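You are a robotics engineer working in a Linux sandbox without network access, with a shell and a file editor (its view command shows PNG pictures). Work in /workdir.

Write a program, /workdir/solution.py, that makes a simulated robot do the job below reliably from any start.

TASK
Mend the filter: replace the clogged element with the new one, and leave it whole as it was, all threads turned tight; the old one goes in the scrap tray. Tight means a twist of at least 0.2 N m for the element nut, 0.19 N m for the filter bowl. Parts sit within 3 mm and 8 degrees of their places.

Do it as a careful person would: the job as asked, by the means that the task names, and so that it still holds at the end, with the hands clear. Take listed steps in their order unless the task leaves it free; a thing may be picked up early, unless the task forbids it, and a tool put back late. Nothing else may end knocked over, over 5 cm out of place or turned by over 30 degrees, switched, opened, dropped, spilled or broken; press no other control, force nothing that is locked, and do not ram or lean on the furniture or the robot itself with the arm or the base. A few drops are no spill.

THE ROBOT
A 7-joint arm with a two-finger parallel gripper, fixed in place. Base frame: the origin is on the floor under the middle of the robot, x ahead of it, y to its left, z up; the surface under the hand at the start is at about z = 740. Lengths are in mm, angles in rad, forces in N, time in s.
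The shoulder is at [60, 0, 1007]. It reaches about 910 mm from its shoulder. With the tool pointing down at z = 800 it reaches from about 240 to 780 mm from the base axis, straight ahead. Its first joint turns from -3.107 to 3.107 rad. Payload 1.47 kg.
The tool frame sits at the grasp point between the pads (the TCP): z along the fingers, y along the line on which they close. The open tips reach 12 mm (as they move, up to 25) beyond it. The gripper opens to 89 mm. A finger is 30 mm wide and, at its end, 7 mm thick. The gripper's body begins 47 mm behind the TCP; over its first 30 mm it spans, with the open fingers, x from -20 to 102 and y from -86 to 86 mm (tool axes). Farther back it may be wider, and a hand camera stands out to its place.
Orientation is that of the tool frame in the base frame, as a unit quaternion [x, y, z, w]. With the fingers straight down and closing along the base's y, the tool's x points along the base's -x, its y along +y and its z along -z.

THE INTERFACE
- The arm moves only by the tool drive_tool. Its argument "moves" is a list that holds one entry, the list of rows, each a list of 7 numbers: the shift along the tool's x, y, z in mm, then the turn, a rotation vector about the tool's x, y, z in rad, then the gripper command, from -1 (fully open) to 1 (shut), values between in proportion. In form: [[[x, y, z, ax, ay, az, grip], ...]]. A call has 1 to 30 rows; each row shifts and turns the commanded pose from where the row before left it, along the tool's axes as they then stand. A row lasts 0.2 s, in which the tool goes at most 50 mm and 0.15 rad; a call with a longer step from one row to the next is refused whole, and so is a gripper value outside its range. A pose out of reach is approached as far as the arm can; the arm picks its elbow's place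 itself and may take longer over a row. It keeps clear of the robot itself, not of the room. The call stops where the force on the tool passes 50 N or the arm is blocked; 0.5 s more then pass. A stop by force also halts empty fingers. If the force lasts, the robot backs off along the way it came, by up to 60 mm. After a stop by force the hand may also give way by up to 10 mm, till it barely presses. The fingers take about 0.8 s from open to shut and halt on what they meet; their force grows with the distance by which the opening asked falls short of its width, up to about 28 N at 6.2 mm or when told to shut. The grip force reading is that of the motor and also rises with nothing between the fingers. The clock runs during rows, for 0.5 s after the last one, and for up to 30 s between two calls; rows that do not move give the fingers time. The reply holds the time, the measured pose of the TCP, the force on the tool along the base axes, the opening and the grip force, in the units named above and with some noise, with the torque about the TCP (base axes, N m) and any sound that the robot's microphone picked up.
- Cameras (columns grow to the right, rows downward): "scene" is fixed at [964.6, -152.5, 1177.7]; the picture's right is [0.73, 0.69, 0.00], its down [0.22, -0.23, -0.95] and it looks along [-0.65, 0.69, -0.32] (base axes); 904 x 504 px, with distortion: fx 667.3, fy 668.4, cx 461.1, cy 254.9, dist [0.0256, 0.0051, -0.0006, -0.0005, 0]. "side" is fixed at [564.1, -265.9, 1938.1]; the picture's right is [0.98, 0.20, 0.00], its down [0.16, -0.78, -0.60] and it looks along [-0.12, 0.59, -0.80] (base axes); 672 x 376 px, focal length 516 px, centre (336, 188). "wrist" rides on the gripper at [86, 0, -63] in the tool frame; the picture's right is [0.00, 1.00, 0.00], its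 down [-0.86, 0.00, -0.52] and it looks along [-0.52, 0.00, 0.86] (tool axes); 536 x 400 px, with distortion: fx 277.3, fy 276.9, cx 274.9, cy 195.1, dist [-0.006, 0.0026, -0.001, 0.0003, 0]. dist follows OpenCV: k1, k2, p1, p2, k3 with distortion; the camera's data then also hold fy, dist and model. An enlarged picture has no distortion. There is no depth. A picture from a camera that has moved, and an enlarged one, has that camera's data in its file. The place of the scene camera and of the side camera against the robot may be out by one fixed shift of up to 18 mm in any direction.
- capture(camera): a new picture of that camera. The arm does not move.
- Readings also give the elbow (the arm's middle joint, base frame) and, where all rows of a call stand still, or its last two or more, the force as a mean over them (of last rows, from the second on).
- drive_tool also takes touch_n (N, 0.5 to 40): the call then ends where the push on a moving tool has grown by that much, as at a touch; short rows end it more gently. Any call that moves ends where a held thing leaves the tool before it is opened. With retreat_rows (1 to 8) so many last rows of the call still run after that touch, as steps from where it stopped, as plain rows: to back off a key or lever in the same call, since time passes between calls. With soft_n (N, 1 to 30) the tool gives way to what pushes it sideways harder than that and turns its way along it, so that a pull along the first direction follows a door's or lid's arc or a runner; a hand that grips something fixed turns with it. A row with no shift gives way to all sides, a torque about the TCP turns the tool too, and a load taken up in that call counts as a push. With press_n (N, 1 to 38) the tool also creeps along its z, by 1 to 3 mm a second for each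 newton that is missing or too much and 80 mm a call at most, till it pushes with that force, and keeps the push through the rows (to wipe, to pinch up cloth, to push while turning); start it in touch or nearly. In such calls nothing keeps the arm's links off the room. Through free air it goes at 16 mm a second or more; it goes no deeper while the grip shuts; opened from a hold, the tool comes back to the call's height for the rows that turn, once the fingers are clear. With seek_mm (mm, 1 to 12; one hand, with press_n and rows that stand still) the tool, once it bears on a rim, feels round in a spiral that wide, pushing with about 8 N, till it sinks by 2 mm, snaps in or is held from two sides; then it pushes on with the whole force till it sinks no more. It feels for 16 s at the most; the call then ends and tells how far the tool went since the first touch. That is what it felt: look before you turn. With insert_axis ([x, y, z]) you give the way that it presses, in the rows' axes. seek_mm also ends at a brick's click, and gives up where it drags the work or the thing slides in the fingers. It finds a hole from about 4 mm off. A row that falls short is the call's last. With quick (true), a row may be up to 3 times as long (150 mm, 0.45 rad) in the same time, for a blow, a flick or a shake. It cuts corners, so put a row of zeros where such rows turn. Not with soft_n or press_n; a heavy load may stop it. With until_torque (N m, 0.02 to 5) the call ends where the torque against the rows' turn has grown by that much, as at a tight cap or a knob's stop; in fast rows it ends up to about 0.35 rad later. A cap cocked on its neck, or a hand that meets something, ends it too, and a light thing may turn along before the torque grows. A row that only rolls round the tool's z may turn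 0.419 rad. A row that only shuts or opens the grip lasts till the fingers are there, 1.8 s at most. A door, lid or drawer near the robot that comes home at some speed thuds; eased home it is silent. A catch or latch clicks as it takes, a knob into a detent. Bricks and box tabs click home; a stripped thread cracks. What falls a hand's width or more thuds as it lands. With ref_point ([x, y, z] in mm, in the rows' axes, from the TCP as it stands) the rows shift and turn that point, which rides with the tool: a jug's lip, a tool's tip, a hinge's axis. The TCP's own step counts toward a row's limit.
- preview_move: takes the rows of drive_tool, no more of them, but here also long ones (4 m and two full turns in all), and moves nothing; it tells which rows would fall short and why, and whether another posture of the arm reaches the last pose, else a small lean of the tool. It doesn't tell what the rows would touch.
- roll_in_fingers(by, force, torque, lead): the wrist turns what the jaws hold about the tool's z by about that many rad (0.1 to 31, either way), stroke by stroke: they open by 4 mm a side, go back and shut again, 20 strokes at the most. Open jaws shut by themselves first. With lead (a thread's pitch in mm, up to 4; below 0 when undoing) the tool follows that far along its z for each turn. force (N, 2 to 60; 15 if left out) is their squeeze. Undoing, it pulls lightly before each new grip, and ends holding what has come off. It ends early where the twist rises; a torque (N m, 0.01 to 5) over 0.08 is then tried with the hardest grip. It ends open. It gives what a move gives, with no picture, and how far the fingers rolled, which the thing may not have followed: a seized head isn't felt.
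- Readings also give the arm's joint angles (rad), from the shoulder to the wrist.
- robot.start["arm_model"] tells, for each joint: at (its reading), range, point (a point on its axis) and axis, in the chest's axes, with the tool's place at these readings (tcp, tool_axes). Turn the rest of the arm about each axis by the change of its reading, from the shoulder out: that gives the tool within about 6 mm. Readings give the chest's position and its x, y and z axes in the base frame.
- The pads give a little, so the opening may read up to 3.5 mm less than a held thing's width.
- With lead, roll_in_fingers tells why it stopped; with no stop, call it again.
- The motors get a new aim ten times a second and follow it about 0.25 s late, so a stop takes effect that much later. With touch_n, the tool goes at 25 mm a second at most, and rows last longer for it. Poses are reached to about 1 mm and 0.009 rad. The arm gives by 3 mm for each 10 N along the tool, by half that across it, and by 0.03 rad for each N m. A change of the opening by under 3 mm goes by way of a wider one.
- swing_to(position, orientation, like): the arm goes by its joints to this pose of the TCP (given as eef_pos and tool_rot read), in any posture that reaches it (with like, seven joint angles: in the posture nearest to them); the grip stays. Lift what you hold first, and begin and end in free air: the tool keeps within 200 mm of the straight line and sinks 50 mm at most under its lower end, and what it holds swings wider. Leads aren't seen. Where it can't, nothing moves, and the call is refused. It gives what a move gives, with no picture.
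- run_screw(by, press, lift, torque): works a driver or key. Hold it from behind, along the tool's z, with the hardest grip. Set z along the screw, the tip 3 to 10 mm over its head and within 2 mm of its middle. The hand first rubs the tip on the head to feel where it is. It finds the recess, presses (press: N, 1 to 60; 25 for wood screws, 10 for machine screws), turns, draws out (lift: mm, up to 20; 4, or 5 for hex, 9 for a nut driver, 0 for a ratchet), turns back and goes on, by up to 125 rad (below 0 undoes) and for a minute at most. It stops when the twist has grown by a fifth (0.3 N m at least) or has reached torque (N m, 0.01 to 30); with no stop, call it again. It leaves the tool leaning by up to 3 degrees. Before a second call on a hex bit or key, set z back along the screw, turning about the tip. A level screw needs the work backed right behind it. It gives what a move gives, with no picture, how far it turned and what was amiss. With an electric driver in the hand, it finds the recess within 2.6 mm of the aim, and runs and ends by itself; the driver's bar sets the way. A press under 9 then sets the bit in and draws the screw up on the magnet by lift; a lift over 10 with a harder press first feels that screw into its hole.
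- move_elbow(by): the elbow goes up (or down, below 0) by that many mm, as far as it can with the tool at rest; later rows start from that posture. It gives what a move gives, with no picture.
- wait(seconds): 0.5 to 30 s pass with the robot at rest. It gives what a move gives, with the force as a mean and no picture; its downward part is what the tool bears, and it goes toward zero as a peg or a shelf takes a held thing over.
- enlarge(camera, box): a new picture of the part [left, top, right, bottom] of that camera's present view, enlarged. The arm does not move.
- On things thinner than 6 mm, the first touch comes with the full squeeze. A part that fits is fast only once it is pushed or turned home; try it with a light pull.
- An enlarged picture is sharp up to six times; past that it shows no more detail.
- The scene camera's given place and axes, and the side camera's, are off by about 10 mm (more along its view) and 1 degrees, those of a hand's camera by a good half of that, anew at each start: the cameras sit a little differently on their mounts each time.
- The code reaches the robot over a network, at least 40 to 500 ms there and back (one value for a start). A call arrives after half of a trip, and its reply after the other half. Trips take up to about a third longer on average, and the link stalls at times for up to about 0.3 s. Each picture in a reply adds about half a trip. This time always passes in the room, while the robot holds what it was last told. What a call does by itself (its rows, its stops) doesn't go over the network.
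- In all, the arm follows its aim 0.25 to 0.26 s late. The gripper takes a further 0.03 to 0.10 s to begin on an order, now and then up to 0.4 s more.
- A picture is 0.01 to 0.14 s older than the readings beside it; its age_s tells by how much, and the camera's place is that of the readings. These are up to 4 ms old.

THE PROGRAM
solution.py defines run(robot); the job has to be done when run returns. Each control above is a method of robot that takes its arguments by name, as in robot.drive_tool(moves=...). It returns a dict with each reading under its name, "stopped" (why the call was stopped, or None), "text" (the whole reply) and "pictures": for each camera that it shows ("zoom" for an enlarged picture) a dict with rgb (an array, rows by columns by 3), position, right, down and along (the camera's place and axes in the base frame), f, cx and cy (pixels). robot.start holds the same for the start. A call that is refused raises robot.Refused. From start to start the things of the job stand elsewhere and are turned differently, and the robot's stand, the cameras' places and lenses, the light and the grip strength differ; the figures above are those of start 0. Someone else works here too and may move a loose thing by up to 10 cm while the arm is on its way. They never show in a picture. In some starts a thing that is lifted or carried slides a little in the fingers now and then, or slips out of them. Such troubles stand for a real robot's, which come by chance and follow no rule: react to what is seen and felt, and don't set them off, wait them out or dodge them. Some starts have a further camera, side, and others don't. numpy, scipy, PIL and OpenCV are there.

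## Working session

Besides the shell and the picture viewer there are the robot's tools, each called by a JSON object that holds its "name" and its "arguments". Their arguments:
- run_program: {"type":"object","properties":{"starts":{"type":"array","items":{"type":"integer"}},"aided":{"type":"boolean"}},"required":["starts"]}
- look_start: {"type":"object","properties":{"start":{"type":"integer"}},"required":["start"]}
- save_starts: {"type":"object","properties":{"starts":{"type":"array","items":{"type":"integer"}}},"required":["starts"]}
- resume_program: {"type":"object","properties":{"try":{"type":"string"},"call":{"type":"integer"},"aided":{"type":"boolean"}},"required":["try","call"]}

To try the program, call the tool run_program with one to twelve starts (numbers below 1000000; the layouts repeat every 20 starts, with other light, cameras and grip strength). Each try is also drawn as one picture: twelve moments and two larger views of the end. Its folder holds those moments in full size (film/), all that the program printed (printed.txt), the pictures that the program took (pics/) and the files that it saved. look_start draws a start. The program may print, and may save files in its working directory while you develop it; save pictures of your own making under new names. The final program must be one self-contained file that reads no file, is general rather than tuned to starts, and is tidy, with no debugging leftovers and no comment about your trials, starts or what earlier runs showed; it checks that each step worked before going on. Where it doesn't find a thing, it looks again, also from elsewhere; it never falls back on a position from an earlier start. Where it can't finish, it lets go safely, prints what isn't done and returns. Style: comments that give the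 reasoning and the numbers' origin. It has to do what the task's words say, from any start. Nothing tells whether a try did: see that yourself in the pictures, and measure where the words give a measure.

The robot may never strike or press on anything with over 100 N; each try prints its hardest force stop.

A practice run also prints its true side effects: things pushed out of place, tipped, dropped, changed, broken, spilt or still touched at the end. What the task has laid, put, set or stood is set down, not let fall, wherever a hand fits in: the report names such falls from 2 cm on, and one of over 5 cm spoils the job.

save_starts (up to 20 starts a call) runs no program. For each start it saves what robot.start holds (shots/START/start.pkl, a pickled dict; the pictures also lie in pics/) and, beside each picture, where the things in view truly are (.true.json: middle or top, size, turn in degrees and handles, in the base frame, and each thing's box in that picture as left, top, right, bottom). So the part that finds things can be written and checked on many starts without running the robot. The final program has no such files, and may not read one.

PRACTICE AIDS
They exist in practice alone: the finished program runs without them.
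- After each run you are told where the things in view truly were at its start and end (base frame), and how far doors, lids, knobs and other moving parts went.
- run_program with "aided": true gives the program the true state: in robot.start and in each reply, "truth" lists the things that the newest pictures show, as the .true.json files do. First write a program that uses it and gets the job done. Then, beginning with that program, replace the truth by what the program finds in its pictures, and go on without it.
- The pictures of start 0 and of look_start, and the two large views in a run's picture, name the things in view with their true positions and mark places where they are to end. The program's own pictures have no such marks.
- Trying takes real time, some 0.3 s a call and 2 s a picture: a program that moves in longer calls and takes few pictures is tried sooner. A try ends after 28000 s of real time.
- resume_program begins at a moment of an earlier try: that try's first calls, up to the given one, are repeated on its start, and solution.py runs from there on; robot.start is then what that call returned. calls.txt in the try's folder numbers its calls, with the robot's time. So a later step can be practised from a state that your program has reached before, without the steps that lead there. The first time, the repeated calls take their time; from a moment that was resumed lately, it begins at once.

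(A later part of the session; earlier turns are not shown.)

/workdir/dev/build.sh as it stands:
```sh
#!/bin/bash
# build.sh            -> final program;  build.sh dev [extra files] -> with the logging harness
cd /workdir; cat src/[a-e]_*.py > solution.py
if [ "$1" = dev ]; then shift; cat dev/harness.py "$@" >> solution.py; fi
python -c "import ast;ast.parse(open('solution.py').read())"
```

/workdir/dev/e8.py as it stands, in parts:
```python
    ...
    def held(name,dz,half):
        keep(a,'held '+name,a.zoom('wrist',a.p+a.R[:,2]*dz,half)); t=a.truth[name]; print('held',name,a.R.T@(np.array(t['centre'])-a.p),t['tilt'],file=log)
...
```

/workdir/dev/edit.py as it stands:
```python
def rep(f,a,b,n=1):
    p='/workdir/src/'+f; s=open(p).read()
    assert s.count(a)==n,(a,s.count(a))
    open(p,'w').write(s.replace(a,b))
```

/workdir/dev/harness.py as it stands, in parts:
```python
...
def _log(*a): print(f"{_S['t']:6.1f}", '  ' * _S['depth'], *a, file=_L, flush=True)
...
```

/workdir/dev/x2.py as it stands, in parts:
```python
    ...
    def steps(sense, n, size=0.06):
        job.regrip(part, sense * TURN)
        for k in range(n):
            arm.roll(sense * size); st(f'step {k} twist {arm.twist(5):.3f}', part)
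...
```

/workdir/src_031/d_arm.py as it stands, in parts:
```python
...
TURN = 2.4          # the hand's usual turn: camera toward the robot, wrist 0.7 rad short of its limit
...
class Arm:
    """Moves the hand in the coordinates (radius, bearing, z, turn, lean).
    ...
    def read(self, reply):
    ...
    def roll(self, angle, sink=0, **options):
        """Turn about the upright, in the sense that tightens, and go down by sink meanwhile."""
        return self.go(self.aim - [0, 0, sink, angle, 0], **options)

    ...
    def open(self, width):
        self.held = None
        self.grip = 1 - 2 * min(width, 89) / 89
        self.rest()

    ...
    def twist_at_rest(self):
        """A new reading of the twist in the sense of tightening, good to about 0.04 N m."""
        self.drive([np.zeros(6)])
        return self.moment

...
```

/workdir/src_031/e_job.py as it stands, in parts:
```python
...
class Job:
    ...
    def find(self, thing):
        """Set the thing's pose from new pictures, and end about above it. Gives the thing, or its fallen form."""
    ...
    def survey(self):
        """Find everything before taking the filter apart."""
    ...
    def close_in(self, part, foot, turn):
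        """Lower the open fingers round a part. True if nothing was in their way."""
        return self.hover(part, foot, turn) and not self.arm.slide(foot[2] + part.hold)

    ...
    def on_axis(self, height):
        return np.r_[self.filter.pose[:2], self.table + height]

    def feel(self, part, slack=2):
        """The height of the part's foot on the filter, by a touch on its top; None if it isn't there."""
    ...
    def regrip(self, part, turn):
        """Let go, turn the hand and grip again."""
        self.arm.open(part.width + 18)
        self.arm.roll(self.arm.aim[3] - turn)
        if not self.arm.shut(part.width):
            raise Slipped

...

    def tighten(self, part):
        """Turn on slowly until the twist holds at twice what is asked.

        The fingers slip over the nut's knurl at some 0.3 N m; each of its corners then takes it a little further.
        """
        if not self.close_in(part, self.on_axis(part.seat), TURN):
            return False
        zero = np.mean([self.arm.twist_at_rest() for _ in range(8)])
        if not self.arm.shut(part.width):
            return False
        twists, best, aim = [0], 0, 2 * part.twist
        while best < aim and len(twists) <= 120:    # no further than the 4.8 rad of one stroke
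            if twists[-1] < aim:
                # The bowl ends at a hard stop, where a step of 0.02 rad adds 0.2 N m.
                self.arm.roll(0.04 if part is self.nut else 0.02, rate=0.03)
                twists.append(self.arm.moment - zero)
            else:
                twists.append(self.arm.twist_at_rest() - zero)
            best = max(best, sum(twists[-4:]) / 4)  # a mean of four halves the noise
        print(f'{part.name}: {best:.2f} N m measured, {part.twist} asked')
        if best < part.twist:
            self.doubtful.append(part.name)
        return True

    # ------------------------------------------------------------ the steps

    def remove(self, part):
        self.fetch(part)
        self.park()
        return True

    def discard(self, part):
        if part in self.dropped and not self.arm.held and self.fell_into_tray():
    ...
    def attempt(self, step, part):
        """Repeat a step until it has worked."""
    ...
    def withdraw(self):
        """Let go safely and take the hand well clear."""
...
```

{"name": "run_program", "arguments": {"starts": [104,108,109,1200,1201,1202,1204,1207,1208,1210,1211,103], "aided": true}}

```text
start 104: the program ran to its end; ended at 7 s after 4 calls; force stops 0; side effects: none; picture: runs/032_start104/film.png
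truly, at the start (base frame, mm): filter head middle [418.0, -68.0, 787.0], turned -83.0 degrees; new element middle [623.0, -270.0, 759.0], turned -105.0 degrees; element nut middle [418.0, -68.0, 829.0], turned -83.0 degrees; filter bowl middle [418.0, -68.0, 819.0], turned -83.0 degrees; clogged element middle [418.0, -68.0, 803.0], turned -83.0 degrees; scrap tray top [578.0, 239.0, 744.0], turned -90.0 degrees
truly, at the end (base frame, mm): filter head middle [418.0, -68.0, 787.0], turned -83.0 degrees; new element middle [623.0, -270.0, 759.0], turned -105.0 degrees; element nut middle [418.0, -68.0, 829.0], turned -83.0 degrees; filter bowl middle [418.0, -68.0, 819.0], turned -83.0 degrees; clogged element middle [418.0, -68.0, 803.0], turned -83.0 degrees; scrap tray top [578.0, 239.0, 744.0], turned -90.0 degrees
GRIP [19.2, 18.5, 18.1, 17.8]

start 108: the program ran to its end; ended at 8 s after 4 calls; force stops 0; side effects: none; picture: runs/032_start108/film.png
truly, at the start (base frame, mm): filter head middle [602.0, -203.0, 787.0], turned -86.0 degrees; new element middle [520.0, -54.0, 759.0], turned 162.0 degrees; element nut middle [602.0, -203.0, 829.0], turned -86.0 degrees; filter bowl middle [602.0, -203.0, 819.0], turned -86.0 degrees; clogged element middle [602.0, -203.0, 803.0], turned -86.0 degrees; scrap tray top [528.0, 339.0, 744.0], turned -90.0 degrees
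truly, at the end (base frame, mm): filter head middle [602.0, -203.0, 787.0], turned -86.0 degrees; new element middle [520.0, -54.0, 759.0], turned 162.0 degrees; element nut middle [602.0, -203.0, 829.0], turned -86.0 degrees; filter bowl middle [602.0, -203.0, 819.0], turned -86.0 degrees; clogged element middle [602.0, -203.0, 803.0], turned -86.0 degrees; scrap tray top [528.0, 339.0, 744.0], turned -90.0 degrees
GRIP [22.6, 22.8, 22.5, 22.6]

start 109: the program ran to its end; ended at 7 s after 4 calls; force stops 0; side effects: none; picture: runs/032_start109/film.png
truly, at the start (base frame, mm): filter head middle [421.0, 322.0, 787.0], turned -1.0 degrees; new element middle [517.0, 206.0, 759.0], turned -79.0 degrees; element nut middle [421.0, 322.0, 829.0], turned -1.0 degrees; filter bowl middle [421.0, 322.0, 819.0], turned -1.0 degrees; clogged element middle [421.0, 322.0, 803.0], turned -1.0 degrees; scrap tray top [240.0, 648.0, 744.0], turned -45.0 degrees; scrap tray middle [240.0, 648.0, 755.0], turned -45.0 degrees
truly, at the end (base frame, mm): filter head middle [421.0, 322.0, 787.0], turned -1.0 degrees; new element middle [517.0, 206.0, 759.0], turned -79.0 degrees; element nut middle [421.0, 322.0, 829.0], turned -1.0 degrees; filter bowl middle [421.0, 322.0, 819.0], turned -1.0 degrees; clogged element middle [421.0, 322.0, 803.0], turned -1.0 degrees; scrap tray top [240.0, 648.0, 744.0], turned -45.0 degrees; scrap tray middle [240.0, 648.0, 755.0], turned -45.0 degrees
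GRIP [15.6, 16.1, 15.9, 15.5]

start 1200: the program ran to its end; ended at 7 s after 4 calls; force stops 0; side effects: none; picture: runs/032_start1200/film.png
truly, at the start (base frame, mm): filter head middle [307.0, 389.0, 787.0], turned -11.0 degrees; new element middle [578.0, 382.0, 759.0], turned 43.0 degrees; element nut middle [307.0, 389.0, 829.0], turned -11.0 degrees; filter bowl middle [307.0, 389.0, 819.0], turned -11.0 degrees; clogged element middle [307.0, 389.0, 803.0], turned -11.0 degrees; scrap tray top [240.0, 648.0, 744.0], turned -45.0 degrees
truly, at the end (base frame, mm): filter head middle [307.0, 389.0, 787.0], turned -11.0 degrees; new element middle [578.0, 382.0, 759.0], turned 43.0 degrees; element nut middle [307.0, 389.0, 829.0], turned -11.0 degrees; filter bowl middle [307.0, 389.0, 819.0], turned -11.0 degrees; clogged element middle [307.0, 389.0, 803.0], turned -11.0 degrees; scrap tray top [240.0, 648.0, 744.0], turned -45.0 degrees
GRIP [21.1, 20.6, 20.6, 20.9]

start 1201: the program ran to its end; ended at 7 s after 4 calls; force stops 0; side effects: none; picture: runs/032_start1201/film.png
truly, at the start (base frame, mm): filter head middle [396.0, 366.0, 787.0], turned -92.0 degrees; new element middle [634.0, 355.0, 759.0], turned 16.0 degrees; element nut middle [396.0, 366.0, 829.0], turned -92.0 degrees; filter bowl middle [396.0, 366.0, 819.0], turned -92.0 degrees; clogged element middle [396.0, 366.0, 803.0], turned -92.0 degrees; scrap tray top [240.0, 648.0, 744.0], turned -45.0 degrees
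truly, at the end (base frame, mm): filter head middle [396.0, 366.0, 787.0], turned -92.0 degrees; new element middle [634.0, 355.0, 759.0], turned 16.0 degrees; element nut middle [396.0, 366.0, 829.0], turned -92.0 degrees; filter bowl middle [396.0, 366.0, 819.0], turned -92.0 degrees; clogged element middle [396.0, 366.0, 803.0], turned -92.0 degrees; scrap tray top [240.0, 648.0, 744.0], turned -45.0 degrees
GRIP [21.3, 20.6, 21.3, 20.5]

start 1202: the program ran to its end; ended at 8 s after 4 calls; force stops 0; side effects: none; picture: runs/032_start1202/film.png
truly, at the start (base frame, mm): filter head middle [363.0, 590.0, 787.0], turned 3.0 degrees; new element middle [480.0, 498.0, 759.0], turned -20.0 degrees; element nut middle [363.0, 590.0, 829.0], turned 3.0 degrees; filter bowl middle [363.0, 590.0, 819.0], turned 3.0 degrees; clogged element middle [363.0, 590.0, 803.0], turned 3.0 degrees; scrap tray top [169.0, 719.0, 744.0], turned -45.0 degrees
truly, at the end (base frame, mm): filter head middle [363.0, 590.0, 787.0], turned 3.0 degrees; new element middle [480.0, 498.0, 759.0], turned -20.0 degrees; element nut middle [363.0, 590.0, 829.0], turned 3.0 degrees; filter bowl middle [363.0, 590.0, 819.0], turned 3.0 degrees; clogged element middle [363.0, 590.0, 803.0], turned 3.0 degrees; scrap tray top [169.0, 719.0, 744.0], turned -45.0 degrees
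GRIP [16.3, 16.8, 17.1, 16.4]

start 1204: the program ran to its end; ended at 7 s after 4 calls; force stops 0; side effects: none; picture: runs/032_start1204/film.png
truly, at the start (base frame, mm): filter head middle [418.0, -68.0, 787.0], turned -83.0 degrees; new element middle [623.0, -270.0, 759.0], turned -105.0 degrees; element nut middle [418.0, -68.0, 829.0], turned -83.0 degrees; filter bowl middle [418.0, -68.0, 819.0], turned -83.0 degrees; clogged element middle [418.0, -68.0, 803.0], turned -83.0 degrees; scrap tray top [578.0, 239.0, 744.0], turned -90.0 degrees
truly, at the end (base frame, mm): filter head middle [418.0, -68.0, 787.0], turned -83.0 degrees; new element middle [623.0, -270.0, 759.0], turned -105.0 degrees; element nut middle [418.0, -68.0, 829.0], turned -83.0 degrees; filter bowl middle [418.0, -68.0, 819.0], turned -83.0 degrees; clogged element middle [418.0, -68.0, 803.0], turned -83.0 degrees; scrap tray top [578.0, 239.0, 744.0], turned -90.0 degrees
GRIP [16.7, 16.6, 16.9, 17.3]

start 1207: the program ran to its end; ended at 7 s after 4 calls; force stops 0; side effects: none; picture: runs/032_start1207/film.png
truly, at the start (base frame, mm): filter head middle [330.0, 429.0, 787.0], turned -36.0 degrees; new element middle [533.0, 486.0, 759.0], turned 97.0 degrees; element nut middle [330.0, 429.0, 829.0], turned -36.0 degrees; filter bowl middle [330.0, 429.0, 819.0], turned -36.0 degrees; clogged element middle [330.0, 429.0, 803.0], turned -36.0 degrees; scrap tray top [275.0, 684.0, 744.0], turned -45.0 degrees; scrap tray middle [275.0, 684.0, 755.0], turned -45.0 degrees
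truly, at the end (base frame, mm): filter head middle [330.0, 429.0, 787.0], turned -36.0 degrees; new element middle [533.0, 486.0, 759.0], turned 97.0 degrees; element nut middle [330.0, 429.0, 829.0], turned -36.0 degrees; filter bowl middle [330.0, 429.0, 819.0], turned -36.0 degrees; clogged element middle [330.0, 429.0, 803.0], turned -36.0 degrees; scrap tray top [275.0, 684.0, 744.0], turned -45.0 degrees; scrap tray middle [275.0, 684.0, 755.0], turned -45.0 degrees
GRIP [16.4, 16.9, 16.8, 16.9]

start 1208: the program ran to its end; ended at 7 s after 4 calls; force stops 0; side effects: none; picture: runs/032_start1208/film.png
truly, at the start (base frame, mm): filter head middle [602.0, -203.0, 787.0], turned -86.0 degrees; new element middle [520.0, -54.0, 759.0], turned 162.0 degrees; element nut middle [602.0, -203.0, 829.0], turned -86.0 degrees; filter bowl middle [602.0, -203.0, 819.0], turned -86.0 degrees; clogged element middle [602.0, -203.0, 803.0], turned -86.0 degrees; scrap tray top [528.0, 339.0, 744.0], turned -90.0 degrees; scrap tray middle [528.0, 339.0, 755.0], turned -90.0 degrees
truly, at the end (base frame, mm): filter head middle [602.0, -203.0, 787.0], turned -86.0 degrees; new element middle [520.0, -54.0, 759.0], turned 162.0 degrees; element nut middle [602.0, -203.0, 829.0], turned -86.0 degrees; filter bowl middle [602.0, -203.0, 819.0], turned -86.0 degrees; clogged element middle [602.0, -203.0, 803.0], turned -86.0 degrees; scrap tray top [528.0, 339.0, 744.0], turned -90.0 degrees; scrap tray middle [528.0, 339.0, 755.0], turned -90.0 degrees
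GRIP [15.7, 15.4, 15.5, 15.9]

start 1210: the program ran to its end; ended at 9 s after 4 calls; force stops 0; side effects: none; picture: runs/032_start1210/film.png
truly, at the start (base frame, mm): filter head middle [490.0, 518.0, 787.0], turned 0.0 degrees; new element middle [643.0, 334.0, 759.0], turned -60.0 degrees; element nut middle [490.0, 518.0, 829.0], turned 0.0 degrees; filter bowl middle [490.0, 518.0, 819.0], turned 0.0 degrees; clogged element middle [490.0, 518.0, 803.0], turned 0.0 degrees; scrap tray top [346.0, 684.0, 744.0], turned -45.0 degrees
truly, at the end (base frame, mm): filter head middle [490.0, 518.0, 787.0], turned 0.0 degrees; new element middle [643.0, 334.0, 759.0], turned -60.0 degrees; element nut middle [490.0, 518.0, 829.0], turned 0.0 degrees; filter bowl middle [490.0, 518.0, 819.0], turned 0.0 degrees; clogged element middle [490.0, 518.0, 803.0], turned 0.0 degrees; scrap tray top [346.0, 684.0, 744.0], turned -45.0 degrees
GRIP [22.3, 22.0, 21.8, 22.0]

start 1211: the program ran to its end; ended at 7 s after 4 calls; force stops 0; side effects: none; picture: runs/032_start1211/film.png
truly, at the start (base frame, mm): filter head middle [525.0, 388.0, 787.0], turned -24.0 degrees; new element middle [597.0, 250.0, 759.0], turned 154.0 degrees; element nut middle [525.0, 388.0, 829.0], turned -24.0 degrees; filter bowl middle [525.0, 388.0, 819.0], turned -24.0 degrees; clogged element middle [525.0, 388.0, 803.0], turned -24.0 degrees; scrap tray top [311.0, 578.0, 744.0], turned -45.0 degrees
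truly, at the end (base frame, mm): filter head middle [525.0, 388.0, 787.0], turned -24.0 degrees; new element middle [597.0, 250.0, 759.0], turned 154.0 degrees; element nut middle [525.0, 388.0, 829.0], turned -24.0 degrees; filter bowl middle [525.0, 388.0, 819.0], turned -24.0 degrees; clogged element middle [525.0, 388.0, 803.0], turned -24.0 degrees; scrap tray top [311.0, 578.0, 744.0], turned -45.0 degrees
GRIP [17.6, 18.2, 17.3, 17.6]

start 103: the program ran to its end; ended at 7 s after 4 calls; force stops 0; side effects: none; picture: runs/032_start103/film.png
truly, at the start (base frame, mm): filter head middle [466.0, 45.0, 787.0], turned -71.0 degrees; new element middle [519.0, -120.0, 759.0], turned -152.0 degrees; element nut middle [466.0, 45.0, 829.0], turned -71.0 degrees; filter bowl middle [466.0, 45.0, 819.0], turned -71.0 degrees; clogged element middle [466.0, 45.0, 803.0], turned -71.0 degrees; scrap tray top [578.0, 239.0, 744.0], turned -90.0 degrees
truly, at the end (base frame, mm): filter head middle [466.0, 45.0, 787.0], turned -71.0 degrees; new element middle [519.0, -120.0, 759.0], turned -152.0 degrees; element nut middle [466.0, 45.0, 829.0], turned -71.0 degrees; filter bowl middle [466.0, 45.0, 819.0], turned -71.0 degrees; clogged element middle [466.0, 45.0, 803.0], turned -71.0 degrees; scrap tray top [578.0, 239.0, 744.0], turned -90.0 degrees
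GRIP [21.6, 21.4, 21.5, 21.1]
```

```bash
cd /workdir; python - <<'E'
import sys; sys.path.insert(0,'dev')
from edit import rep
s=open('src/e_job.py').read()
a=s.index('    def tighten(self, part):'); b=s.index('    # ------------------------------------------------------------ the steps')
new='''    def slow_stroke(self, part):
        """Turn on in small steps until the twist holds at twice what is asked. Gives the greatest twist that held."""
        zero = np.mean([self.arm.twist_at_rest() for _ in range(8)])
        self.regrip(part, TURN)
        twists, best, aim = [0], 0, 2 * part.twist
        while best < aim and len(twists) <= 120:    # no further than the wrist's 4.8 rad
            if twists[-1] < aim:
                # The bowl ends at a hard stop, where a step of 0.02 rad adds 0.2 N m.
                self.arm.roll(0.04 if part is self.nut else 0.02, rate=0.03)
                twists.append(self.arm.moment - zero)
            else:
                twists.append(self.arm.twist_at_rest() - zero)
            best = max(best, sum(twists[-4:]) / 4)  # a mean of four halves the noise
        self.arm.open(part.width + 22)
        return best

    def tighten(self, part):
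        """Turn the seated part tight, with a margin, since the greatest of many noisy means reads some 0.04 N m high.

        The fingers slip over the nut's knurl at about 0.3 N m; each of its corners then takes it a little further.
        """
        if not self.close_in(part, self.on_axis(part.seat), TURN):
            return False
        best = 0
        for _ in range(3):
            if best < 1.7 * part.twist:
                best = max(best, self.slow_stroke(part))
        print(f'{part.name}: {best:.2f} N m measured, {part.twist} asked')
        if best < part.twist + 0.04:
            self.doubtful.append(part.name)
        return True

'''
open('src/e_job.py','w').write(s[:a]+new+s[b:])
E
cat > dev/x9.py <<'E'

def _experiment(robot):
    job = Job(robot); arm = job.arm; T = _S['truth']; part = job.nut
    job.survey(); job.attempt(job.remove, job.bowl)
    job.find(job.filter); job.feel(part); job.close_in(part, job.on_axis(part.seat), TURN)
    def yaw():
        r = robot.capture(camera='wrist'); return T['filter head']['yaw'] - T[part.name]['yaw']
    y0 = yaw(); out = []
    for k in range(3):
        b = job.slow_stroke(part); out.append(f'{b:.2f}@{(yaw() - y0 + 180) % 360 - 180:.0f}')
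    print('NUT', *out)
    job.withdraw()
E
dev/build.sh dev dev/x9.py; awk 'length>120 {print FILENAME": "FNR": "length": "$0}' src/*.py
```

```text
(no output)
```

{"name": "run_program", "arguments": {"starts": [104,109,1204,1208,1202,108], "aided": true}}

```text
start 104: the program ran to its end; ended at 1158 s after 529 calls; force stops 0; side effects: none; picture: runs/033_start104/film.png
truly, at the start (base frame, mm): filter head middle [418.0, -68.0, 787.0], turned -83.0 degrees; new element middle [623.0, -270.0, 759.0], turned -105.0 degrees; element nut middle [418.0, -68.0, 829.0], turned -83.0 degrees; filter bowl middle [418.0, -68.0, 819.0], turned -83.0 degrees; clogged element middle [418.0, -68.0, 803.0], turned -83.0 degrees; scrap tray top [578.0, 239.0, 744.0], turned -90.0 degrees
truly, at the end (base frame, mm): filter head middle [418.0, -67.0, 787.0], turned -85.0 degrees; new element middle [623.0, -270.0, 759.0], turned -105.0 degrees; element nut middle [418.0, -67.0, 829.0], turned -146.0 degrees; filter bowl middle [564.0, -30.0, 785.0], turned -33.0 degrees; clogged element middle [418.0, -67.0, 803.0], turned -85.0 degrees; scrap tray top [578.0, 239.0, 744.0], turned -90.0 degrees; scrap tray middle [578.0, 239.0, 755.0], turned -90.0 degrees; filter leaflet middle [817.0, -144.0, 873.0], turned -103.0 degrees
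NUT 0.32@40 0.40@57 0.37@61

start 109: the program ran to its end; ended at 998 s after 474 calls; force stops 0; side effects: none; picture: runs/033_start109/film.png
truly, at the start (base frame, mm): filter head middle [421.0, 322.0, 787.0], turned -1.0 degrees; new element middle [517.0, 206.0, 759.0], turned -79.0 degrees; element nut middle [421.0, 322.0, 829.0], turned -1.0 degrees; filter bowl middle [421.0, 322.0, 819.0], turned -1.0 degrees; clogged element middle [421.0, 322.0, 803.0], turned -1.0 degrees; scrap tray top [240.0, 648.0, 744.0], turned -45.0 degrees; scrap tray middle [240.0, 648.0, 755.0], turned -45.0 degrees
truly, at the end (base frame, mm): filter head middle [421.0, 322.0, 787.0], turned -2.0 degrees; new element middle [517.0, 206.0, 759.0], turned -79.0 degrees; element nut middle [421.0, 322.0, 829.0], turned -65.0 degrees; filter bowl middle [405.0, 169.0, 785.0], turned -83.0 degrees; clogged element middle [421.0, 322.0, 803.0], turned -2.0 degrees; scrap tray top [240.0, 648.0, 744.0], turned -45.0 degrees; filter leaflet middle [688.0, 467.0, 873.0], turned -27.0 degrees; scrap tray middle [240.0, 648.0, 755.0], turned -45.0 degrees
NUT 0.39@49 0.39@59 0.42@63

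start 1204: the program ran to its end; ended at 942 s after 449 calls; force stops 0; side effects: none; picture: runs/033_start1204/film.png
truly, at the start (base frame, mm): filter head middle [418.0, -68.0, 787.0], turned -83.0 degrees; new element middle [623.0, -270.0, 759.0], turned -105.0 degrees; element nut middle [418.0, -68.0, 829.0], turned -83.0 degrees; filter bowl middle [418.0, -68.0, 819.0], turned -83.0 degrees; clogged element middle [418.0, -68.0, 803.0], turned -83.0 degrees; scrap tray top [578.0, 239.0, 744.0], turned -90.0 degrees
truly, at the end (base frame, mm): filter head middle [418.0, -68.0, 787.0], turned -85.0 degrees; new element middle [623.0, -270.0, 759.0], turned -105.0 degrees; element nut middle [418.0, -68.0, 829.0], turned -151.0 degrees; filter bowl middle [564.0, -30.0, 785.0], turned 42.0 degrees; clogged element middle [418.0, -68.0, 803.0], turned -86.0 degrees; scrap tray top [578.0, 239.0, 744.0], turned -90.0 degrees; scrap tray middle [578.0, 239.0, 755.0], turned -90.0 degrees; filter leaflet middle [817.0, -144.0, 873.0], turned -103.0 degrees
NUT 0.37@50 0.40@56 0.36@66

start 1208: the program ran to its end; ended at 1041 s after 467 calls; force stops 0; side effects: none; picture: runs/033_start1208/film.png
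truly, at the start (base frame, mm): filter head middle [602.0, -203.0, 787.0], turned -86.0 degrees; new element middle [520.0, -54.0, 759.0], turned 162.0 degrees; element nut middle [602.0, -203.0, 829.0], turned -86.0 degrees; filter bowl middle [602.0, -203.0, 819.0], turned -86.0 degrees; clogged element middle [602.0, -203.0, 803.0], turned -86.0 degrees; scrap tray top [528.0, 339.0, 744.0], turned -90.0 degrees; scrap tray middle [528.0, 339.0, 755.0], turned -90.0 degrees
truly, at the end (base frame, mm): filter head middle [600.0, -203.0, 787.0], turned -87.0 degrees; new element middle [520.0, -54.0, 759.0], turned 162.0 degrees; element nut middle [600.0, -203.0, 829.0], turned -148.0 degrees; filter bowl middle [450.0, -205.0, 785.0], turned -136.0 degrees; clogged element middle [600.0, -203.0, 803.0], turned -88.0 degrees; scrap tray top [528.0, 339.0, 744.0], turned -90.0 degrees; filter leaflet middle [846.0, 126.0, 873.0], turned -91.0 degrees
NUT 0.33@42 0.34@57 0.41@61

start 1202: the program ran to its end; ended at 1278 s after 522 calls; force stops 0; side effects: none; picture: runs/033_start1202/film.png
truly, at the start (base frame, mm): filter head middle [363.0, 590.0, 787.0], turned 3.0 degrees; new element middle [480.0, 498.0, 759.0], turned -20.0 degrees; element nut middle [363.0, 590.0, 829.0], turned 3.0 degrees; filter bowl middle [363.0, 590.0, 819.0], turned 3.0 degrees; clogged element middle [363.0, 590.0, 803.0], turned 3.0 degrees; scrap tray top [169.0, 719.0, 744.0], turned -45.0 degrees
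truly, at the end (base frame, mm): filter head middle [364.0, 591.0, 787.0], turned 2.0 degrees; new element middle [480.0, 498.0, 759.0], turned -20.0 degrees; element nut middle [364.0, 591.0, 829.0], turned -59.0 degrees; filter bowl middle [365.0, 439.0, 785.0], turned -70.0 degrees; clogged element middle [364.0, 591.0, 803.0], turned 1.0 degrees; scrap tray top [169.0, 719.0, 744.0], turned -45.0 degrees; scrap tray middle [169.0, 719.0, 755.0], turned -45.0 degrees; filter leaflet middle [572.0, 810.0, 873.0], turned -47.0 degrees
NUT 0.28@41 0.36@55 0.33@61

start 108: the program ran to its end; ended at 631 s after 291 calls; force stops 0; side effects: none; picture: runs/033_start108/film.png
truly, at the start (base frame, mm): filter head middle [602.0, -203.0, 787.0], turned -86.0 degrees; new element middle [520.0, -54.0, 759.0], turned 162.0 degrees; element nut middle [602.0, -203.0, 829.0], turned -86.0 degrees; filter bowl middle [602.0, -203.0, 819.0], turned -86.0 degrees; clogged element middle [602.0, -203.0, 803.0], turned -86.0 degrees; scrap tray top [528.0, 339.0, 744.0], turned -90.0 degrees
truly, at the end (base frame, mm): filter head middle [600.0, -204.0, 787.0], turned -87.0 degrees; new element middle [520.0, -54.0, 759.0], turned 162.0 degrees; element nut middle [600.0, -204.0, 829.0], turned -141.0 degrees; filter bowl middle [450.0, -204.0, 785.0], turned -153.0 degrees; clogged element middle [600.0, -203.0, 803.0], turned -87.0 degrees; scrap tray top [528.0, 339.0, 744.0], turned -90.0 degrees; filter leaflet middle [833.0, 120.0, 873.0], turned -88.0 degrees
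NUT 0.42@42 0.42@46 0.44@54
```

```bash
cd /workdir; python - <<'E'
import sys; sys.path.insert(0,'dev')
from edit import rep
rep('e_job.py','''        best = 0
        for _ in range(3):
            if best < 1.7 * part.twist:
                best = max(best, self.slow_stroke(part))
''','''        best = self.slow_stroke(part)
        if best < 2 * part.twist:
            best = max(best, self.slow_stroke(part))
''')
E
dev/build.sh dev
```

```text
(no output)
```

{"name": "run_program", "arguments": {"starts": [212,213,214,215,216,217,218,219,220,221,222,223], "aided": true}}

```text
start 212: the program ran to its end; ended at 1189 s after 523 calls; force stops 0; side effects: none; picture: runs/034_start212/film.png
truly, at the start (base frame, mm): filter head middle [421.0, 418.0, 787.0], turned -81.0 degrees; new element middle [561.0, 214.0, 759.0], turned 92.0 degrees; element nut middle [421.0, 418.0, 829.0], turned -81.0 degrees; filter bowl middle [421.0, 418.0, 819.0], turned -81.0 degrees; clogged element middle [421.0, 418.0, 803.0], turned -81.0 degrees; scrap tray top [275.0, 613.0, 744.0], turned -45.0 degrees
truly, at the end (base frame, mm): filter head middle [421.0, 418.0, 787.0], turned -81.0 degrees; new element middle [421.0, 419.0, 803.0], turned 117.0 degrees; element nut middle [421.0, 418.0, 829.0], turned 122.0 degrees; filter bowl middle [421.0, 418.0, 819.0], turned 128.0 degrees; clogged element middle [272.0, 619.0, 763.0], turned -61.0 degrees; scrap tray top [275.0, 613.0, 744.0], turned -45.0 degrees; scrap tray middle [275.0, 613.0, 755.0], turned -45.0 degrees; filter leaflet middle [767.0, 481.0, 873.0], turned -24.0 degrees
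element nut: 0.42 N m measured, 0.2 asked
filter bowl: 0.40 N m measured, 0.19 asked
the filter is mended

start 213: the program ran to its end; ended at 1183 s after 526 calls; force stops 0; side effects: none; picture: runs/034_start213/film.png
truly, at the start (base frame, mm): filter head middle [425.0, 290.0, 787.0], turned -54.0 degrees; new element middle [511.0, 458.0, 759.0], turned 66.0 degrees; element nut middle [425.0, 290.0, 829.0], turned -54.0 degrees; filter bowl middle [425.0, 290.0, 819.0], turned -54.0 degrees; clogged element middle [425.0, 290.0, 803.0], turned -54.0 degrees; scrap tray top [275.0, 613.0, 744.0], turned -45.0 degrees
truly, at the end (base frame, mm): filter head middle [426.0, 289.0, 787.0], turned -55.0 degrees; new element middle [426.0, 290.0, 803.0], turned 80.0 degrees; element nut middle [426.0, 289.0, 829.0], turned 65.0 degrees; filter bowl middle [426.0, 289.0, 819.0], turned -35.0 degrees; clogged element middle [270.0, 607.0, 763.0], turned -77.0 degrees; scrap tray top [275.0, 613.0, 744.0], turned -45.0 degrees; filter leaflet middle [698.0, 584.0, 873.0], turned -28.0 degrees; scrap tray middle [275.0, 613.0, 755.0], turned -45.0 degrees
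element nut: 0.41 N m measured, 0.2 asked
filter bowl: 0.39 N m measured, 0.19 asked
the filter is mended

start 214: the program ran to its end; ended at 1164 s after 562 calls; force stops 0; side effects: none; picture: runs/034_start214/film.png
truly, at the start (base frame, mm): filter head middle [414.0, 400.0, 787.0], turned -126.0 degrees; new element middle [564.0, 332.0, 759.0], turned 11.0 degrees; element nut middle [414.0, 400.0, 829.0], turned -126.0 degrees; filter bowl middle [414.0, 400.0, 819.0], turned -126.0 degrees; clogged element middle [414.0, 400.0, 803.0], turned -126.0 degrees; scrap tray top [275.0, 684.0, 744.0], turned -45.0 degrees
truly, at the end (base frame, mm): filter head middle [414.0, 401.0, 787.0], turned -126.0 degrees; new element middle [414.0, 401.0, 803.0], turned -103.0 degrees; element nut middle [414.0, 401.0, 829.0], turned -70.0 degrees; filter bowl middle [414.0, 401.0, 819.0], turned -160.0 degrees; clogged element middle [278.0, 687.0, 763.0], turned 107.0 degrees; scrap tray top [275.0, 684.0, 744.0], turned -45.0 degrees; filter leaflet middle [665.0, 523.0, 873.0], turned -44.0 degrees; scrap tray middle [275.0, 684.0, 755.0], turned -45.0 degrees
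the filter bowl slipped out of the fingers
element nut: 0.43 N m measured, 0.2 asked
filter bowl: 0.39 N m measured, 0.19 asked
the filter is mended

start 215: the program ran to its end; ended at 1364 s after 621 calls; force stops 0; side effects: none; picture: runs/034_start215/film.png
truly, at the start (base frame, mm): filter head middle [437.0, 40.0, 787.0], turned -94.0 degrees; new element middle [505.0, -136.0, 759.0], turned 39.0 degrees; element nut middle [437.0, 40.0, 829.0], turned -94.0 degrees; filter bowl middle [437.0, 40.0, 819.0], turned -94.0 degrees; clogged element middle [437.0, 40.0, 803.0], turned -94.0 degrees; scrap tray top [528.0, 389.0, 744.0], turned -90.0 degrees
truly, at the end (base frame, mm): filter head middle [438.0, 41.0, 787.0], turned -95.0 degrees; new element middle [438.0, 41.0, 803.0], turned -149.0 degrees; element nut middle [438.0, 41.0, 829.0], turned 26.0 degrees; filter bowl middle [438.0, 41.0, 819.0], turned 111.0 degrees; clogged element middle [523.0, 385.0, 763.0], turned -129.0 degrees; scrap tray top [528.0, 389.0, 744.0], turned -90.0 degrees; filter leaflet middle [784.0, 117.0, 873.0], turned -77.0 degrees; scrap tray middle [528.0, 389.0, 755.0], turned -90.0 degrees
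element nut: 0.41 N m measured, 0.2 asked
filter bowl: 0.41 N m measured, 0.19 asked
the filter is mended

start 216: the program ran to its end; ended at 1085 s after 521 calls; force stops 0; side effects: none; picture: runs/034_start216/film.png
truly, at the start (base frame, mm): filter head middle [423.0, 575.0, 787.0], turned -17.0 degrees; new element middle [531.0, 413.0, 759.0], turned 114.0 degrees; element nut middle [423.0, 575.0, 829.0], turned -17.0 degrees; filter bowl middle [423.0, 575.0, 819.0], turned -17.0 degrees; clogged element middle [423.0, 575.0, 803.0], turned -17.0 degrees; scrap tray top [240.0, 719.0, 744.0], turned -45.0 degrees
truly, at the end (base frame, mm): filter head middle [423.0, 575.0, 787.0], turned -17.0 degrees; new element middle [422.0, 575.0, 803.0], turned -116.0 degrees; element nut middle [423.0, 575.0, 829.0], turned -47.0 degrees; filter bowl middle [423.0, 575.0, 819.0], turned 113.0 degrees; clogged element middle [243.0, 734.0, 763.0], turned -136.0 degrees; scrap tray top [240.0, 719.0, 744.0], turned -45.0 degrees; scrap tray middle [240.0, 719.0, 755.0], turned -45.0 degrees; filter leaflet middle [680.0, 730.0, 873.0], turned -49.0 degrees
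element nut: 0.41 N m measured, 0.2 asked
filter bowl: 0.41 N m measured, 0.19 asked
the filter is mended

start 217: the program ran to its end; ended at 1283 s after 527 calls; force stops 0; side effects: none; picture: runs/034_start217/film.png
truly, at the start (base frame, mm): filter head middle [581.0, 37.0, 787.0], turned -80.0 degrees; new element middle [561.0, -143.0, 759.0], turned 105.0 degrees; element nut middle [581.0, 37.0, 829.0], turned -80.0 degrees; filter bowl middle [581.0, 37.0, 819.0], turned -80.0 degrees; clogged element middle [581.0, 37.0, 803.0], turned -80.0 degrees; scrap tray top [578.0, 289.0, 744.0], turned -90.0 degrees
truly, at the end (base frame, mm): filter head middle [581.0, 37.0, 787.0], turned -80.0 degrees; new element middle [580.0, 37.0, 803.0], turned -53.0 degrees; element nut middle [581.0, 37.0, 829.0], turned -47.0 degrees; filter bowl middle [581.0, 37.0, 819.0], turned 130.0 degrees; clogged element middle [577.0, 289.0, 763.0], turned -170.0 degrees; scrap tray top [578.0, 289.0, 744.0], turned -90.0 degrees; filter leaflet middle [819.0, 93.0, 873.0], turned -75.0 degrees; scrap tray middle [578.0, 289.0, 755.0], turned -90.0 degrees
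element nut: 0.41 N m measured, 0.2 asked
filter bowl: 0.40 N m measured, 0.19 asked
the filter is mended

start 218: the program ran to its end; ended at 1708 s after 742 calls; force stops 0; side effects: none; picture: runs/034_start218/film.png
truly, at the start (base frame, mm): filter head middle [587.0, 137.0, 787.0], turned -18.0 degrees; new element middle [500.0, -86.0, 759.0], turned 119.0 degrees; element nut middle [587.0, 137.0, 829.0], turned -18.0 degrees; filter bowl middle [587.0, 137.0, 819.0], turned -18.0 degrees; clogged element middle [587.0, 137.0, 803.0], turned -18.0 degrees; scrap tray top [578.0, 339.0, 744.0], turned -90.0 degrees
truly, at the end (base frame, mm): filter head middle [588.0, 136.0, 787.0], turned -19.0 degrees; new element middle [589.0, 136.0, 803.0], turned 23.0 degrees; element nut middle [588.0, 136.0, 829.0], turned -94.0 degrees; filter bowl middle [588.0, 136.0, 819.0], turned -175.0 degrees; clogged element middle [576.0, 338.0, 763.0], turned 3.0 degrees; scrap tray top [578.0, 339.0, 744.0], turned -90.0 degrees; scrap tray middle [578.0, 339.0, 755.0], turned -90.0 degrees; filter leaflet middle [863.0, 133.0, 873.0], turned -86.0 degrees
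element nut: 0.37 N m measured, 0.2 asked
filter bowl: 0.38 N m measured, 0.19 asked
the filter is mended

start 219: the program ran to its end; ended at 1722 s after 748 calls; force stops 0; side effects: none; picture: runs/034_start219/film.png
truly, at the start (base frame, mm): filter head middle [601.0, -72.0, 787.0], turned -54.0 degrees; new element middle [456.0, -96.0, 759.0], turned 41.0 degrees; element nut middle [601.0, -72.0, 829.0], turned -54.0 degrees; filter bowl middle [601.0, -72.0, 819.0], turned -54.0 degrees; clogged element middle [601.0, -72.0, 803.0], turned -54.0 degrees; scrap tray top [578.0, 239.0, 744.0], turned -90.0 degrees
truly, at the end (base frame, mm): filter head middle [600.0, -72.0, 787.0], turned -55.0 degrees; new element middle [600.0, -73.0, 803.0], turned 42.0 degrees; element nut middle [600.0, -72.0, 829.0], turned -51.0 degrees; filter bowl middle [600.0, -72.0, 819.0], turned 72.0 degrees; clogged element middle [577.0, 235.0, 763.0], turned -149.0 degrees; scrap tray top [578.0, 239.0, 744.0], turned -90.0 degrees; filter leaflet middle [881.0, -49.0, 873.0], turned -75.0 degrees; scrap tray middle [578.0, 239.0, 755.0], turned -90.0 degrees
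element nut: 0.41 N m measured, 0.2 asked
filter bowl: 0.40 N m measured, 0.19 asked
the filter is mended

start 220: the program ran to its end; ended at 1516 s after 612 calls; force stops 0; side effects: none; picture: runs/034_start220/film.png
truly, at the start (base frame, mm): filter head middle [307.0, 389.0, 787.0], turned -11.0 degrees; new element middle [578.0, 382.0, 759.0], turned 43.0 degrees; element nut middle [307.0, 389.0, 829.0], turned -11.0 degrees; filter bowl middle [307.0, 389.0, 819.0], turned -11.0 degrees; clogged element middle [307.0, 389.0, 803.0], turned -11.0 degrees; scrap tray top [240.0, 648.0, 744.0], turned -45.0 degrees; scrap tray middle [240.0, 648.0, 755.0], turned -45.0 degrees
truly, at the end (base frame, mm): filter head middle [308.0, 389.0, 787.0], turned -12.0 degrees; new element middle [307.0, 389.0, 803.0], turned 62.0 degrees; element nut middle [308.0, 389.0, 829.0], turned -116.0 degrees; filter bowl middle [308.0, 389.0, 819.0], turned 30.0 degrees; clogged element middle [235.0, 650.0, 763.0], turned -154.0 degrees; scrap tray top [240.0, 648.0, 744.0], turned -45.0 degrees; scrap tray middle [240.0, 648.0, 755.0], turned -45.0 degrees
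element nut: 0.40 N m measured, 0.2 asked
filter bowl: 0.39 N m measured, 0.19 asked
the filter is mended

start 221: the program ran to its end; ended at 1331 s after 630 calls; force stops 0; side effects: none; picture: runs/034_start221/film.png
truly, at the start (base frame, mm): filter head middle [396.0, 366.0, 787.0], turned -92.0 degrees; new element middle [634.0, 355.0, 759.0], turned 16.0 degrees; element nut middle [396.0, 366.0, 829.0], turned -92.0 degrees; filter bowl middle [396.0, 366.0, 819.0], turned -92.0 degrees; clogged element middle [396.0, 366.0, 803.0], turned -92.0 degrees; scrap tray top [240.0, 648.0, 744.0], turned -45.0 degrees; scrap tray middle [240.0, 648.0, 755.0], turned -45.0 degrees
truly, at the end (base frame, mm): filter head middle [397.0, 367.0, 787.0], turned -93.0 degrees; new element middle [397.0, 367.0, 803.0], turned 31.0 degrees; element nut middle [397.0, 367.0, 829.0], turned -88.0 degrees; filter bowl middle [397.0, 367.0, 819.0], turned 95.0 degrees; clogged element middle [240.0, 649.0, 763.0], turned -65.0 degrees; scrap tray top [240.0, 648.0, 744.0], turned -45.0 degrees; scrap tray middle [240.0, 648.0, 755.0], turned -45.0 degrees; filter leaflet middle [593.0, 717.0, 873.0], turned -60.0 degrees
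element nut: 0.41 N m measured, 0.2 asked
filter bowl: 0.42 N m measured, 0.19 asked
the filter is mended

start 222: the program ran to its end; ended at 1483 s after 622 calls; force stops 0; side effects: none; picture: runs/034_start222/film.png
truly, at the start (base frame, mm): filter head middle [363.0, 590.0, 787.0], turned 3.0 degrees; new element middle [480.0, 498.0, 759.0], turned -20.0 degrees; element nut middle [363.0, 590.0, 829.0], turned 3.0 degrees; filter bowl middle [363.0, 590.0, 819.0], turned 3.0 degrees; clogged element middle [363.0, 590.0, 803.0], turned 3.0 degrees; scrap tray top [169.0, 719.0, 744.0], turned -45.0 degrees
truly, at the end (base frame, mm): filter head middle [363.0, 589.0, 787.0], turned 2.0 degrees; new element middle [363.0, 589.0, 803.0], turned -149.0 degrees; element nut middle [363.0, 589.0, 829.0], turned -4.0 degrees; filter bowl middle [363.0, 589.0, 819.0], turned 140.0 degrees; clogged element middle [170.0, 719.0, 763.0], turned -115.0 degrees; scrap tray top [169.0, 719.0, 744.0], turned -45.0 degrees; scrap tray middle [169.0, 719.0, 755.0], turned -45.0 degrees; filter leaflet middle [572.0, 810.0, 873.0], turned -47.0 degrees
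element nut: 0.43 N m measured, 0.2 asked
filter bowl: 0.40 N m measured, 0.19 asked
the filter is mended

start 223: the program ran to its end; ended at 1609 s after 751 calls; force stops 0; side effects: none; picture: runs/034_start223/film.png
truly, at the start (base frame, mm): filter head middle [466.0, 45.0, 787.0], turned -71.0 degrees; new element middle [519.0, -120.0, 759.0], turned -152.0 degrees; element nut middle [466.0, 45.0, 829.0], turned -71.0 degrees; filter bowl middle [466.0, 45.0, 819.0], turned -71.0 degrees; clogged element middle [466.0, 45.0, 803.0], turned -71.0 degrees; scrap tray top [578.0, 239.0, 744.0], turned -90.0 degrees
truly, at the end (base frame, mm): filter head middle [467.0, 44.0, 787.0], turned -72.0 degrees; new element middle [467.0, 43.0, 803.0], turned 64.0 degrees; element nut middle [467.0, 44.0, 829.0], turned 39.0 degrees; filter bowl middle [467.0, 44.0, 819.0], turned -23.0 degrees; clogged element middle [578.0, 236.0, 763.0], turned 89.0 degrees; scrap tray top [578.0, 239.0, 744.0], turned -90.0 degrees; scrap tray middle [578.0, 239.0, 755.0], turned -90.0 degrees; filter leaflet middle [732.0, -181.0, 873.0], turned -82.0 degrees
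element nut: 0.37 N m measured, 0.2 asked
filter bowl: 0.40 N m measured, 0.19 asked
the filter is mended
```

```bash
cd /workdir; cp -r src src_034; cat dev/x6.py; cat dev/t7.py; python dev/t7.py 2>&1 | tail -40 | cut -c1-200
```

```text
import os
def _where(robot, job, part):
    _S['truth'].pop(part.name, None); robot.capture(camera='scene'); t = _S['truth'].get(part.name); f = _S['truth']['filter head']
    w = t and 'centre' in t and (job.filter.own(np.array(t['centre'])).round(), t['tilt'])
    _log('WHERE', w, 'filter', f['centre'], f['yaw']); return w
def _experiment(robot):
    # practice: let the part go low over the filter (or the tray), then recover it
    job = Job(robot); arm = job.arm; T = _S['truth']
    k = int(os.getcwd().split('start')[-1]); rng = np.random.default_rng(k)
    job.survey()
    part = [job.nut, job.new, job.nut, job.bowl, job.nut, job.old, job.nut, job.new, job.nut, job.bowl, job.nut, job.old][k % 12]
    job.attempt(job.remove, job.bowl)
    if part in (job.nut, job.old): job.attempt(job.remove, job.nut)
    def get(p): job.fetch(p); return True
    w = job.wipe
    def wipe(*a):
        r = w(*a)
        if r: _where(robot, job, part)
        return r
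    job.wipe = wipe
    c = job.clear_filter
    def clear():
        c(); print('   after wiping', _where(robot, job, part), _S['t'])
    job.clear_filter = clear
    for n in range(6):
        try: job.attempt(get, part)
        except Failed as e: print('drop', n - 1, 'NOT recovered:', e); break
        if n: print('drop', n - 1, 'recovered', _S['t'])
        if _S['t'] > 1300: break
        try:
            if part is job.old:
                job.find(job.tray); at = placed(np.array([[rng.uniform(-45, 45), rng.uniform(-25, 25), 0]]), job.tray.pose)[0]
                job.go_above(at, rng.uniform(-2.4, 2.4)); arm.move(np.r_[at[:2], arm.aim[2]], arm.aim[3], 0.3)
            else:
                own = np.array([rng.uniform(45, 75), rng.uniform(-42, 42), 0]) if rng.random() < 0.75 or part is not job.nut else np.array([rng.uniform(22, 34), rng.uniform(27, 34), 0])
                at = placed((own * [rng.choice([-1, 1]), 1, 1])[None], job.filter.pose)[0]
                turn = wrapped(job.filter.pose[3] - polar(at)[1] + (own[0] and 0) + np.array([0, np.pi])); turn = turn[np.argmin(np.abs(turn))]
                job.go_above(at, turn); arm.slide(job.table + part.hold + (75 if part is not job.bowl else 45))
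            arm.open(part.width + 12)
        except Slipped: print('real slip')
        job.dropped.add(part); job.on_filter.add(part); part.pose = np.r_[arm.position[:2], job.table, 0]
        arm.rise(job.table + 195); print('drop', n, part.name, _where(robot, job, part), _S['t'])
        if part is job.old:
            job.attempt(job.discard, part); _where(robot, job, part); break
    job.withdraw()
import glob,re,numpy as np,ast
for d in sorted(glob.glob('runs/0*')):
    try: L=open(d+'/log.txt').read().split('\n')
    except: continue
    part=None; fp=None; ctx=[]
    for i,l in enumerate(L):
        m=re.search(r'attempt\((\w+), (.*)\)',l)
        if m: part=m.group(2); step=m.group(1)
        m=re.search(r'find -> filter pose \[(.*?)\]',l) or re.search(r'calibrate.*pose \[(.*?)\]',l)
        if m: fp=np.array(m.group(1).split(),float)
        m=re.search(r'SLIP at (\[.*\])',l)
        if m: at=np.array(ast.literal_eval(m.group(1)))
        if 'AFTER SLIP' in l:
            T=ast.literal_eval(l[l.index('{'):]); t=T.get(part)
            c,s=np.cos(fp[3]),np.sin(fp[3]); own=lambda p:(np.array([[c,s],[-s,c]])@(np.array(p[:2])-fp[:2])).round()
            print(d[5:],step,part,'at',own(at),round(at[2]-740),'->',t and (own(t[0]),t[0][2]-740,t[1]), L[i+1][7:].strip()[:20], L[i+2][7:].strip()[:20])
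018_start33 remove element nut at [-136.  -12.] 160 -> (array([-99., -43.]), 7.0, 180) set_down raised Slip pick_up(element nut)
018_start35 fit_on filter bowl at [  2. -37.] 214 -> (array([  17., -212.]), 28.0, 92) find raised Slipped( lower_onto_filter ra
018_start39 remove filter bowl at [-1.  0.] 206 -> (array([ 1., -0.]), 85.0, 0) slide raised Slipped draw_off raised Slip
019_start33 get element nut at [-192.  -53.] 70 -> (array([-188.,  -30.]), 7.0, 180) slide raised Slipped tip_up raised Slippe
019_start35 get element nut at [-158. -115.] 155 -> (array([-228.,  -94.]), 7.0, 0) set_down raised Slip lay_out raised Slipp
019_start35 get element nut at [-227.  -93.] 162 -> (array([-201., -131.]), 7.0, 180) set_down raised Slip lay_out raised Slipp
019_start35 get element nut at [-296.  -96.] 95 -> (array([-276.,  -44.]), 13.0, 90) slide raised Slipped tip_up raised Slippe
019_start35 get element nut at [-280.  -34.] 120 -> (array([-283.,  -44.]), 7.0, 0) slide raised Slipped set_down raised Slip
021_start49 get new element at [166. -92.] 160 -> (array([165., -91.]), 19.0, 0) set_down raised Slip lay_out raised Slipp
021_start55 get new element at [-44. -68.] 160 -> (array([-116.,  -78.]), 19.0, 0) WHERE (array([-115., attempt(get, new ele
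021_start55 get new element at [-85. -14.] 160 -> (array([-159.,  -29.]), 19.0, 180) WHERE (array([-158., attempt(get, new ele
021_start57 get filter bowl at [-231.  170.] 215 -> (array([-229.,  172.]), 45.0, 0) WHERE (array([-230., attempt(get, filter 
021_start58 remove filter bowl at [ 0. -0.] 197 -> (array([-0.,  1.]), 85.0, 0) slide raised Slipped draw_off raised Slip
022_start70 fit_on new element at [ 152. -185.] 160 -> (array([ 154., -186.]), 19.0, 0) find raised Slipped( lower_onto_filter ra
022_start70 fit_on filter bowl at [   1. -149.] 206 -> (array([   3., -146.]), 45.0, 0) find raised Slipped( lower_onto_filter ra
025_start84 remove filter bowl at [ -6. -34.] 213 -> (array([0., 1.]), 85.0, 0) set_down raised Slip take_off(filter bowl
027_start101 fit_on filter bowl at [ -6. 152.] 213 -> (array([  0., 151.]), 45.0, 0) find raised Slipped( lower_onto_filter ra
027_start104 fit_on filter bowl at [  17. -147.] 213 -> (array([  21., -144.]), 45.0, 0) find raised Slipped( lower_onto_filter ra
027_start110 remove filter bowl at [  -1. -149.] 114 -> (array([  -2., -149.]), 45.0, 0) slide raised Slipped set_down raised Slip
027_start110 fit_on filter bowl at [-578.  -57.] 214 -> (array([-819., -210.]), -712.0, 92) find raised Slipped( lower_onto_filter ra
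027_start111 fit_on element nut at [148. 129.] 140 -> (array([158., 136.]), 7.0, 0) find raised Slipped( lower_onto_filter ra
028_start104 fit_on filter bowl at [  20. -147.] 214 -> (array([  31., -139.]), 45.0, 0) find raised Slipped( take_off(filter bowl
034_start214 remove filter bowl at [-0. -0.] 182 -> (array([ 0., -1.]), 85.0, 0) slide raised Slipped draw_off raised Slip
```

```bash
cd /workdir; cat > dev/x10.py <<'E'

import os
_rng = np.random.default_rng(int(os.getcwd().split('start')[-1]) if 'start' in os.getcwd() else 0); _N = [0]
_drive = Arm.drive
def _d(self, steps, **o):
    # practice only: let the carried part go in mid-move, to exercise the recovery
    way = np.linalg.norm(np.array(steps)[:, :3], axis=1).sum()
    if self.held and way > 25 and _N[0] < 4 and len(steps) < 28 and _rng.random() < min(0.25, way / 700):
        _N[0] += 1; k = int(_rng.integers(0, len(steps) - 1)); g = 1 - 2 * (self.held.width + 14) / 89
        rows = [np.round(s, 7).tolist() + [1.0 if i < k else g] for i, s in enumerate(steps[:k + 3])]
        self.read(self.robot.drive_tool(moves=[rows + [[0] * 6 + [g]] * 2], **o)); _log('SLIP at', self.position.tolist())
        return True
    return _drive(self, steps, **o)
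Arm.drive = _d
# the slow tightening is not under test here
Job.tighten = lambda self, part: True
E
dev/build.sh dev dev/x10.py
```

```text
(no output)
```

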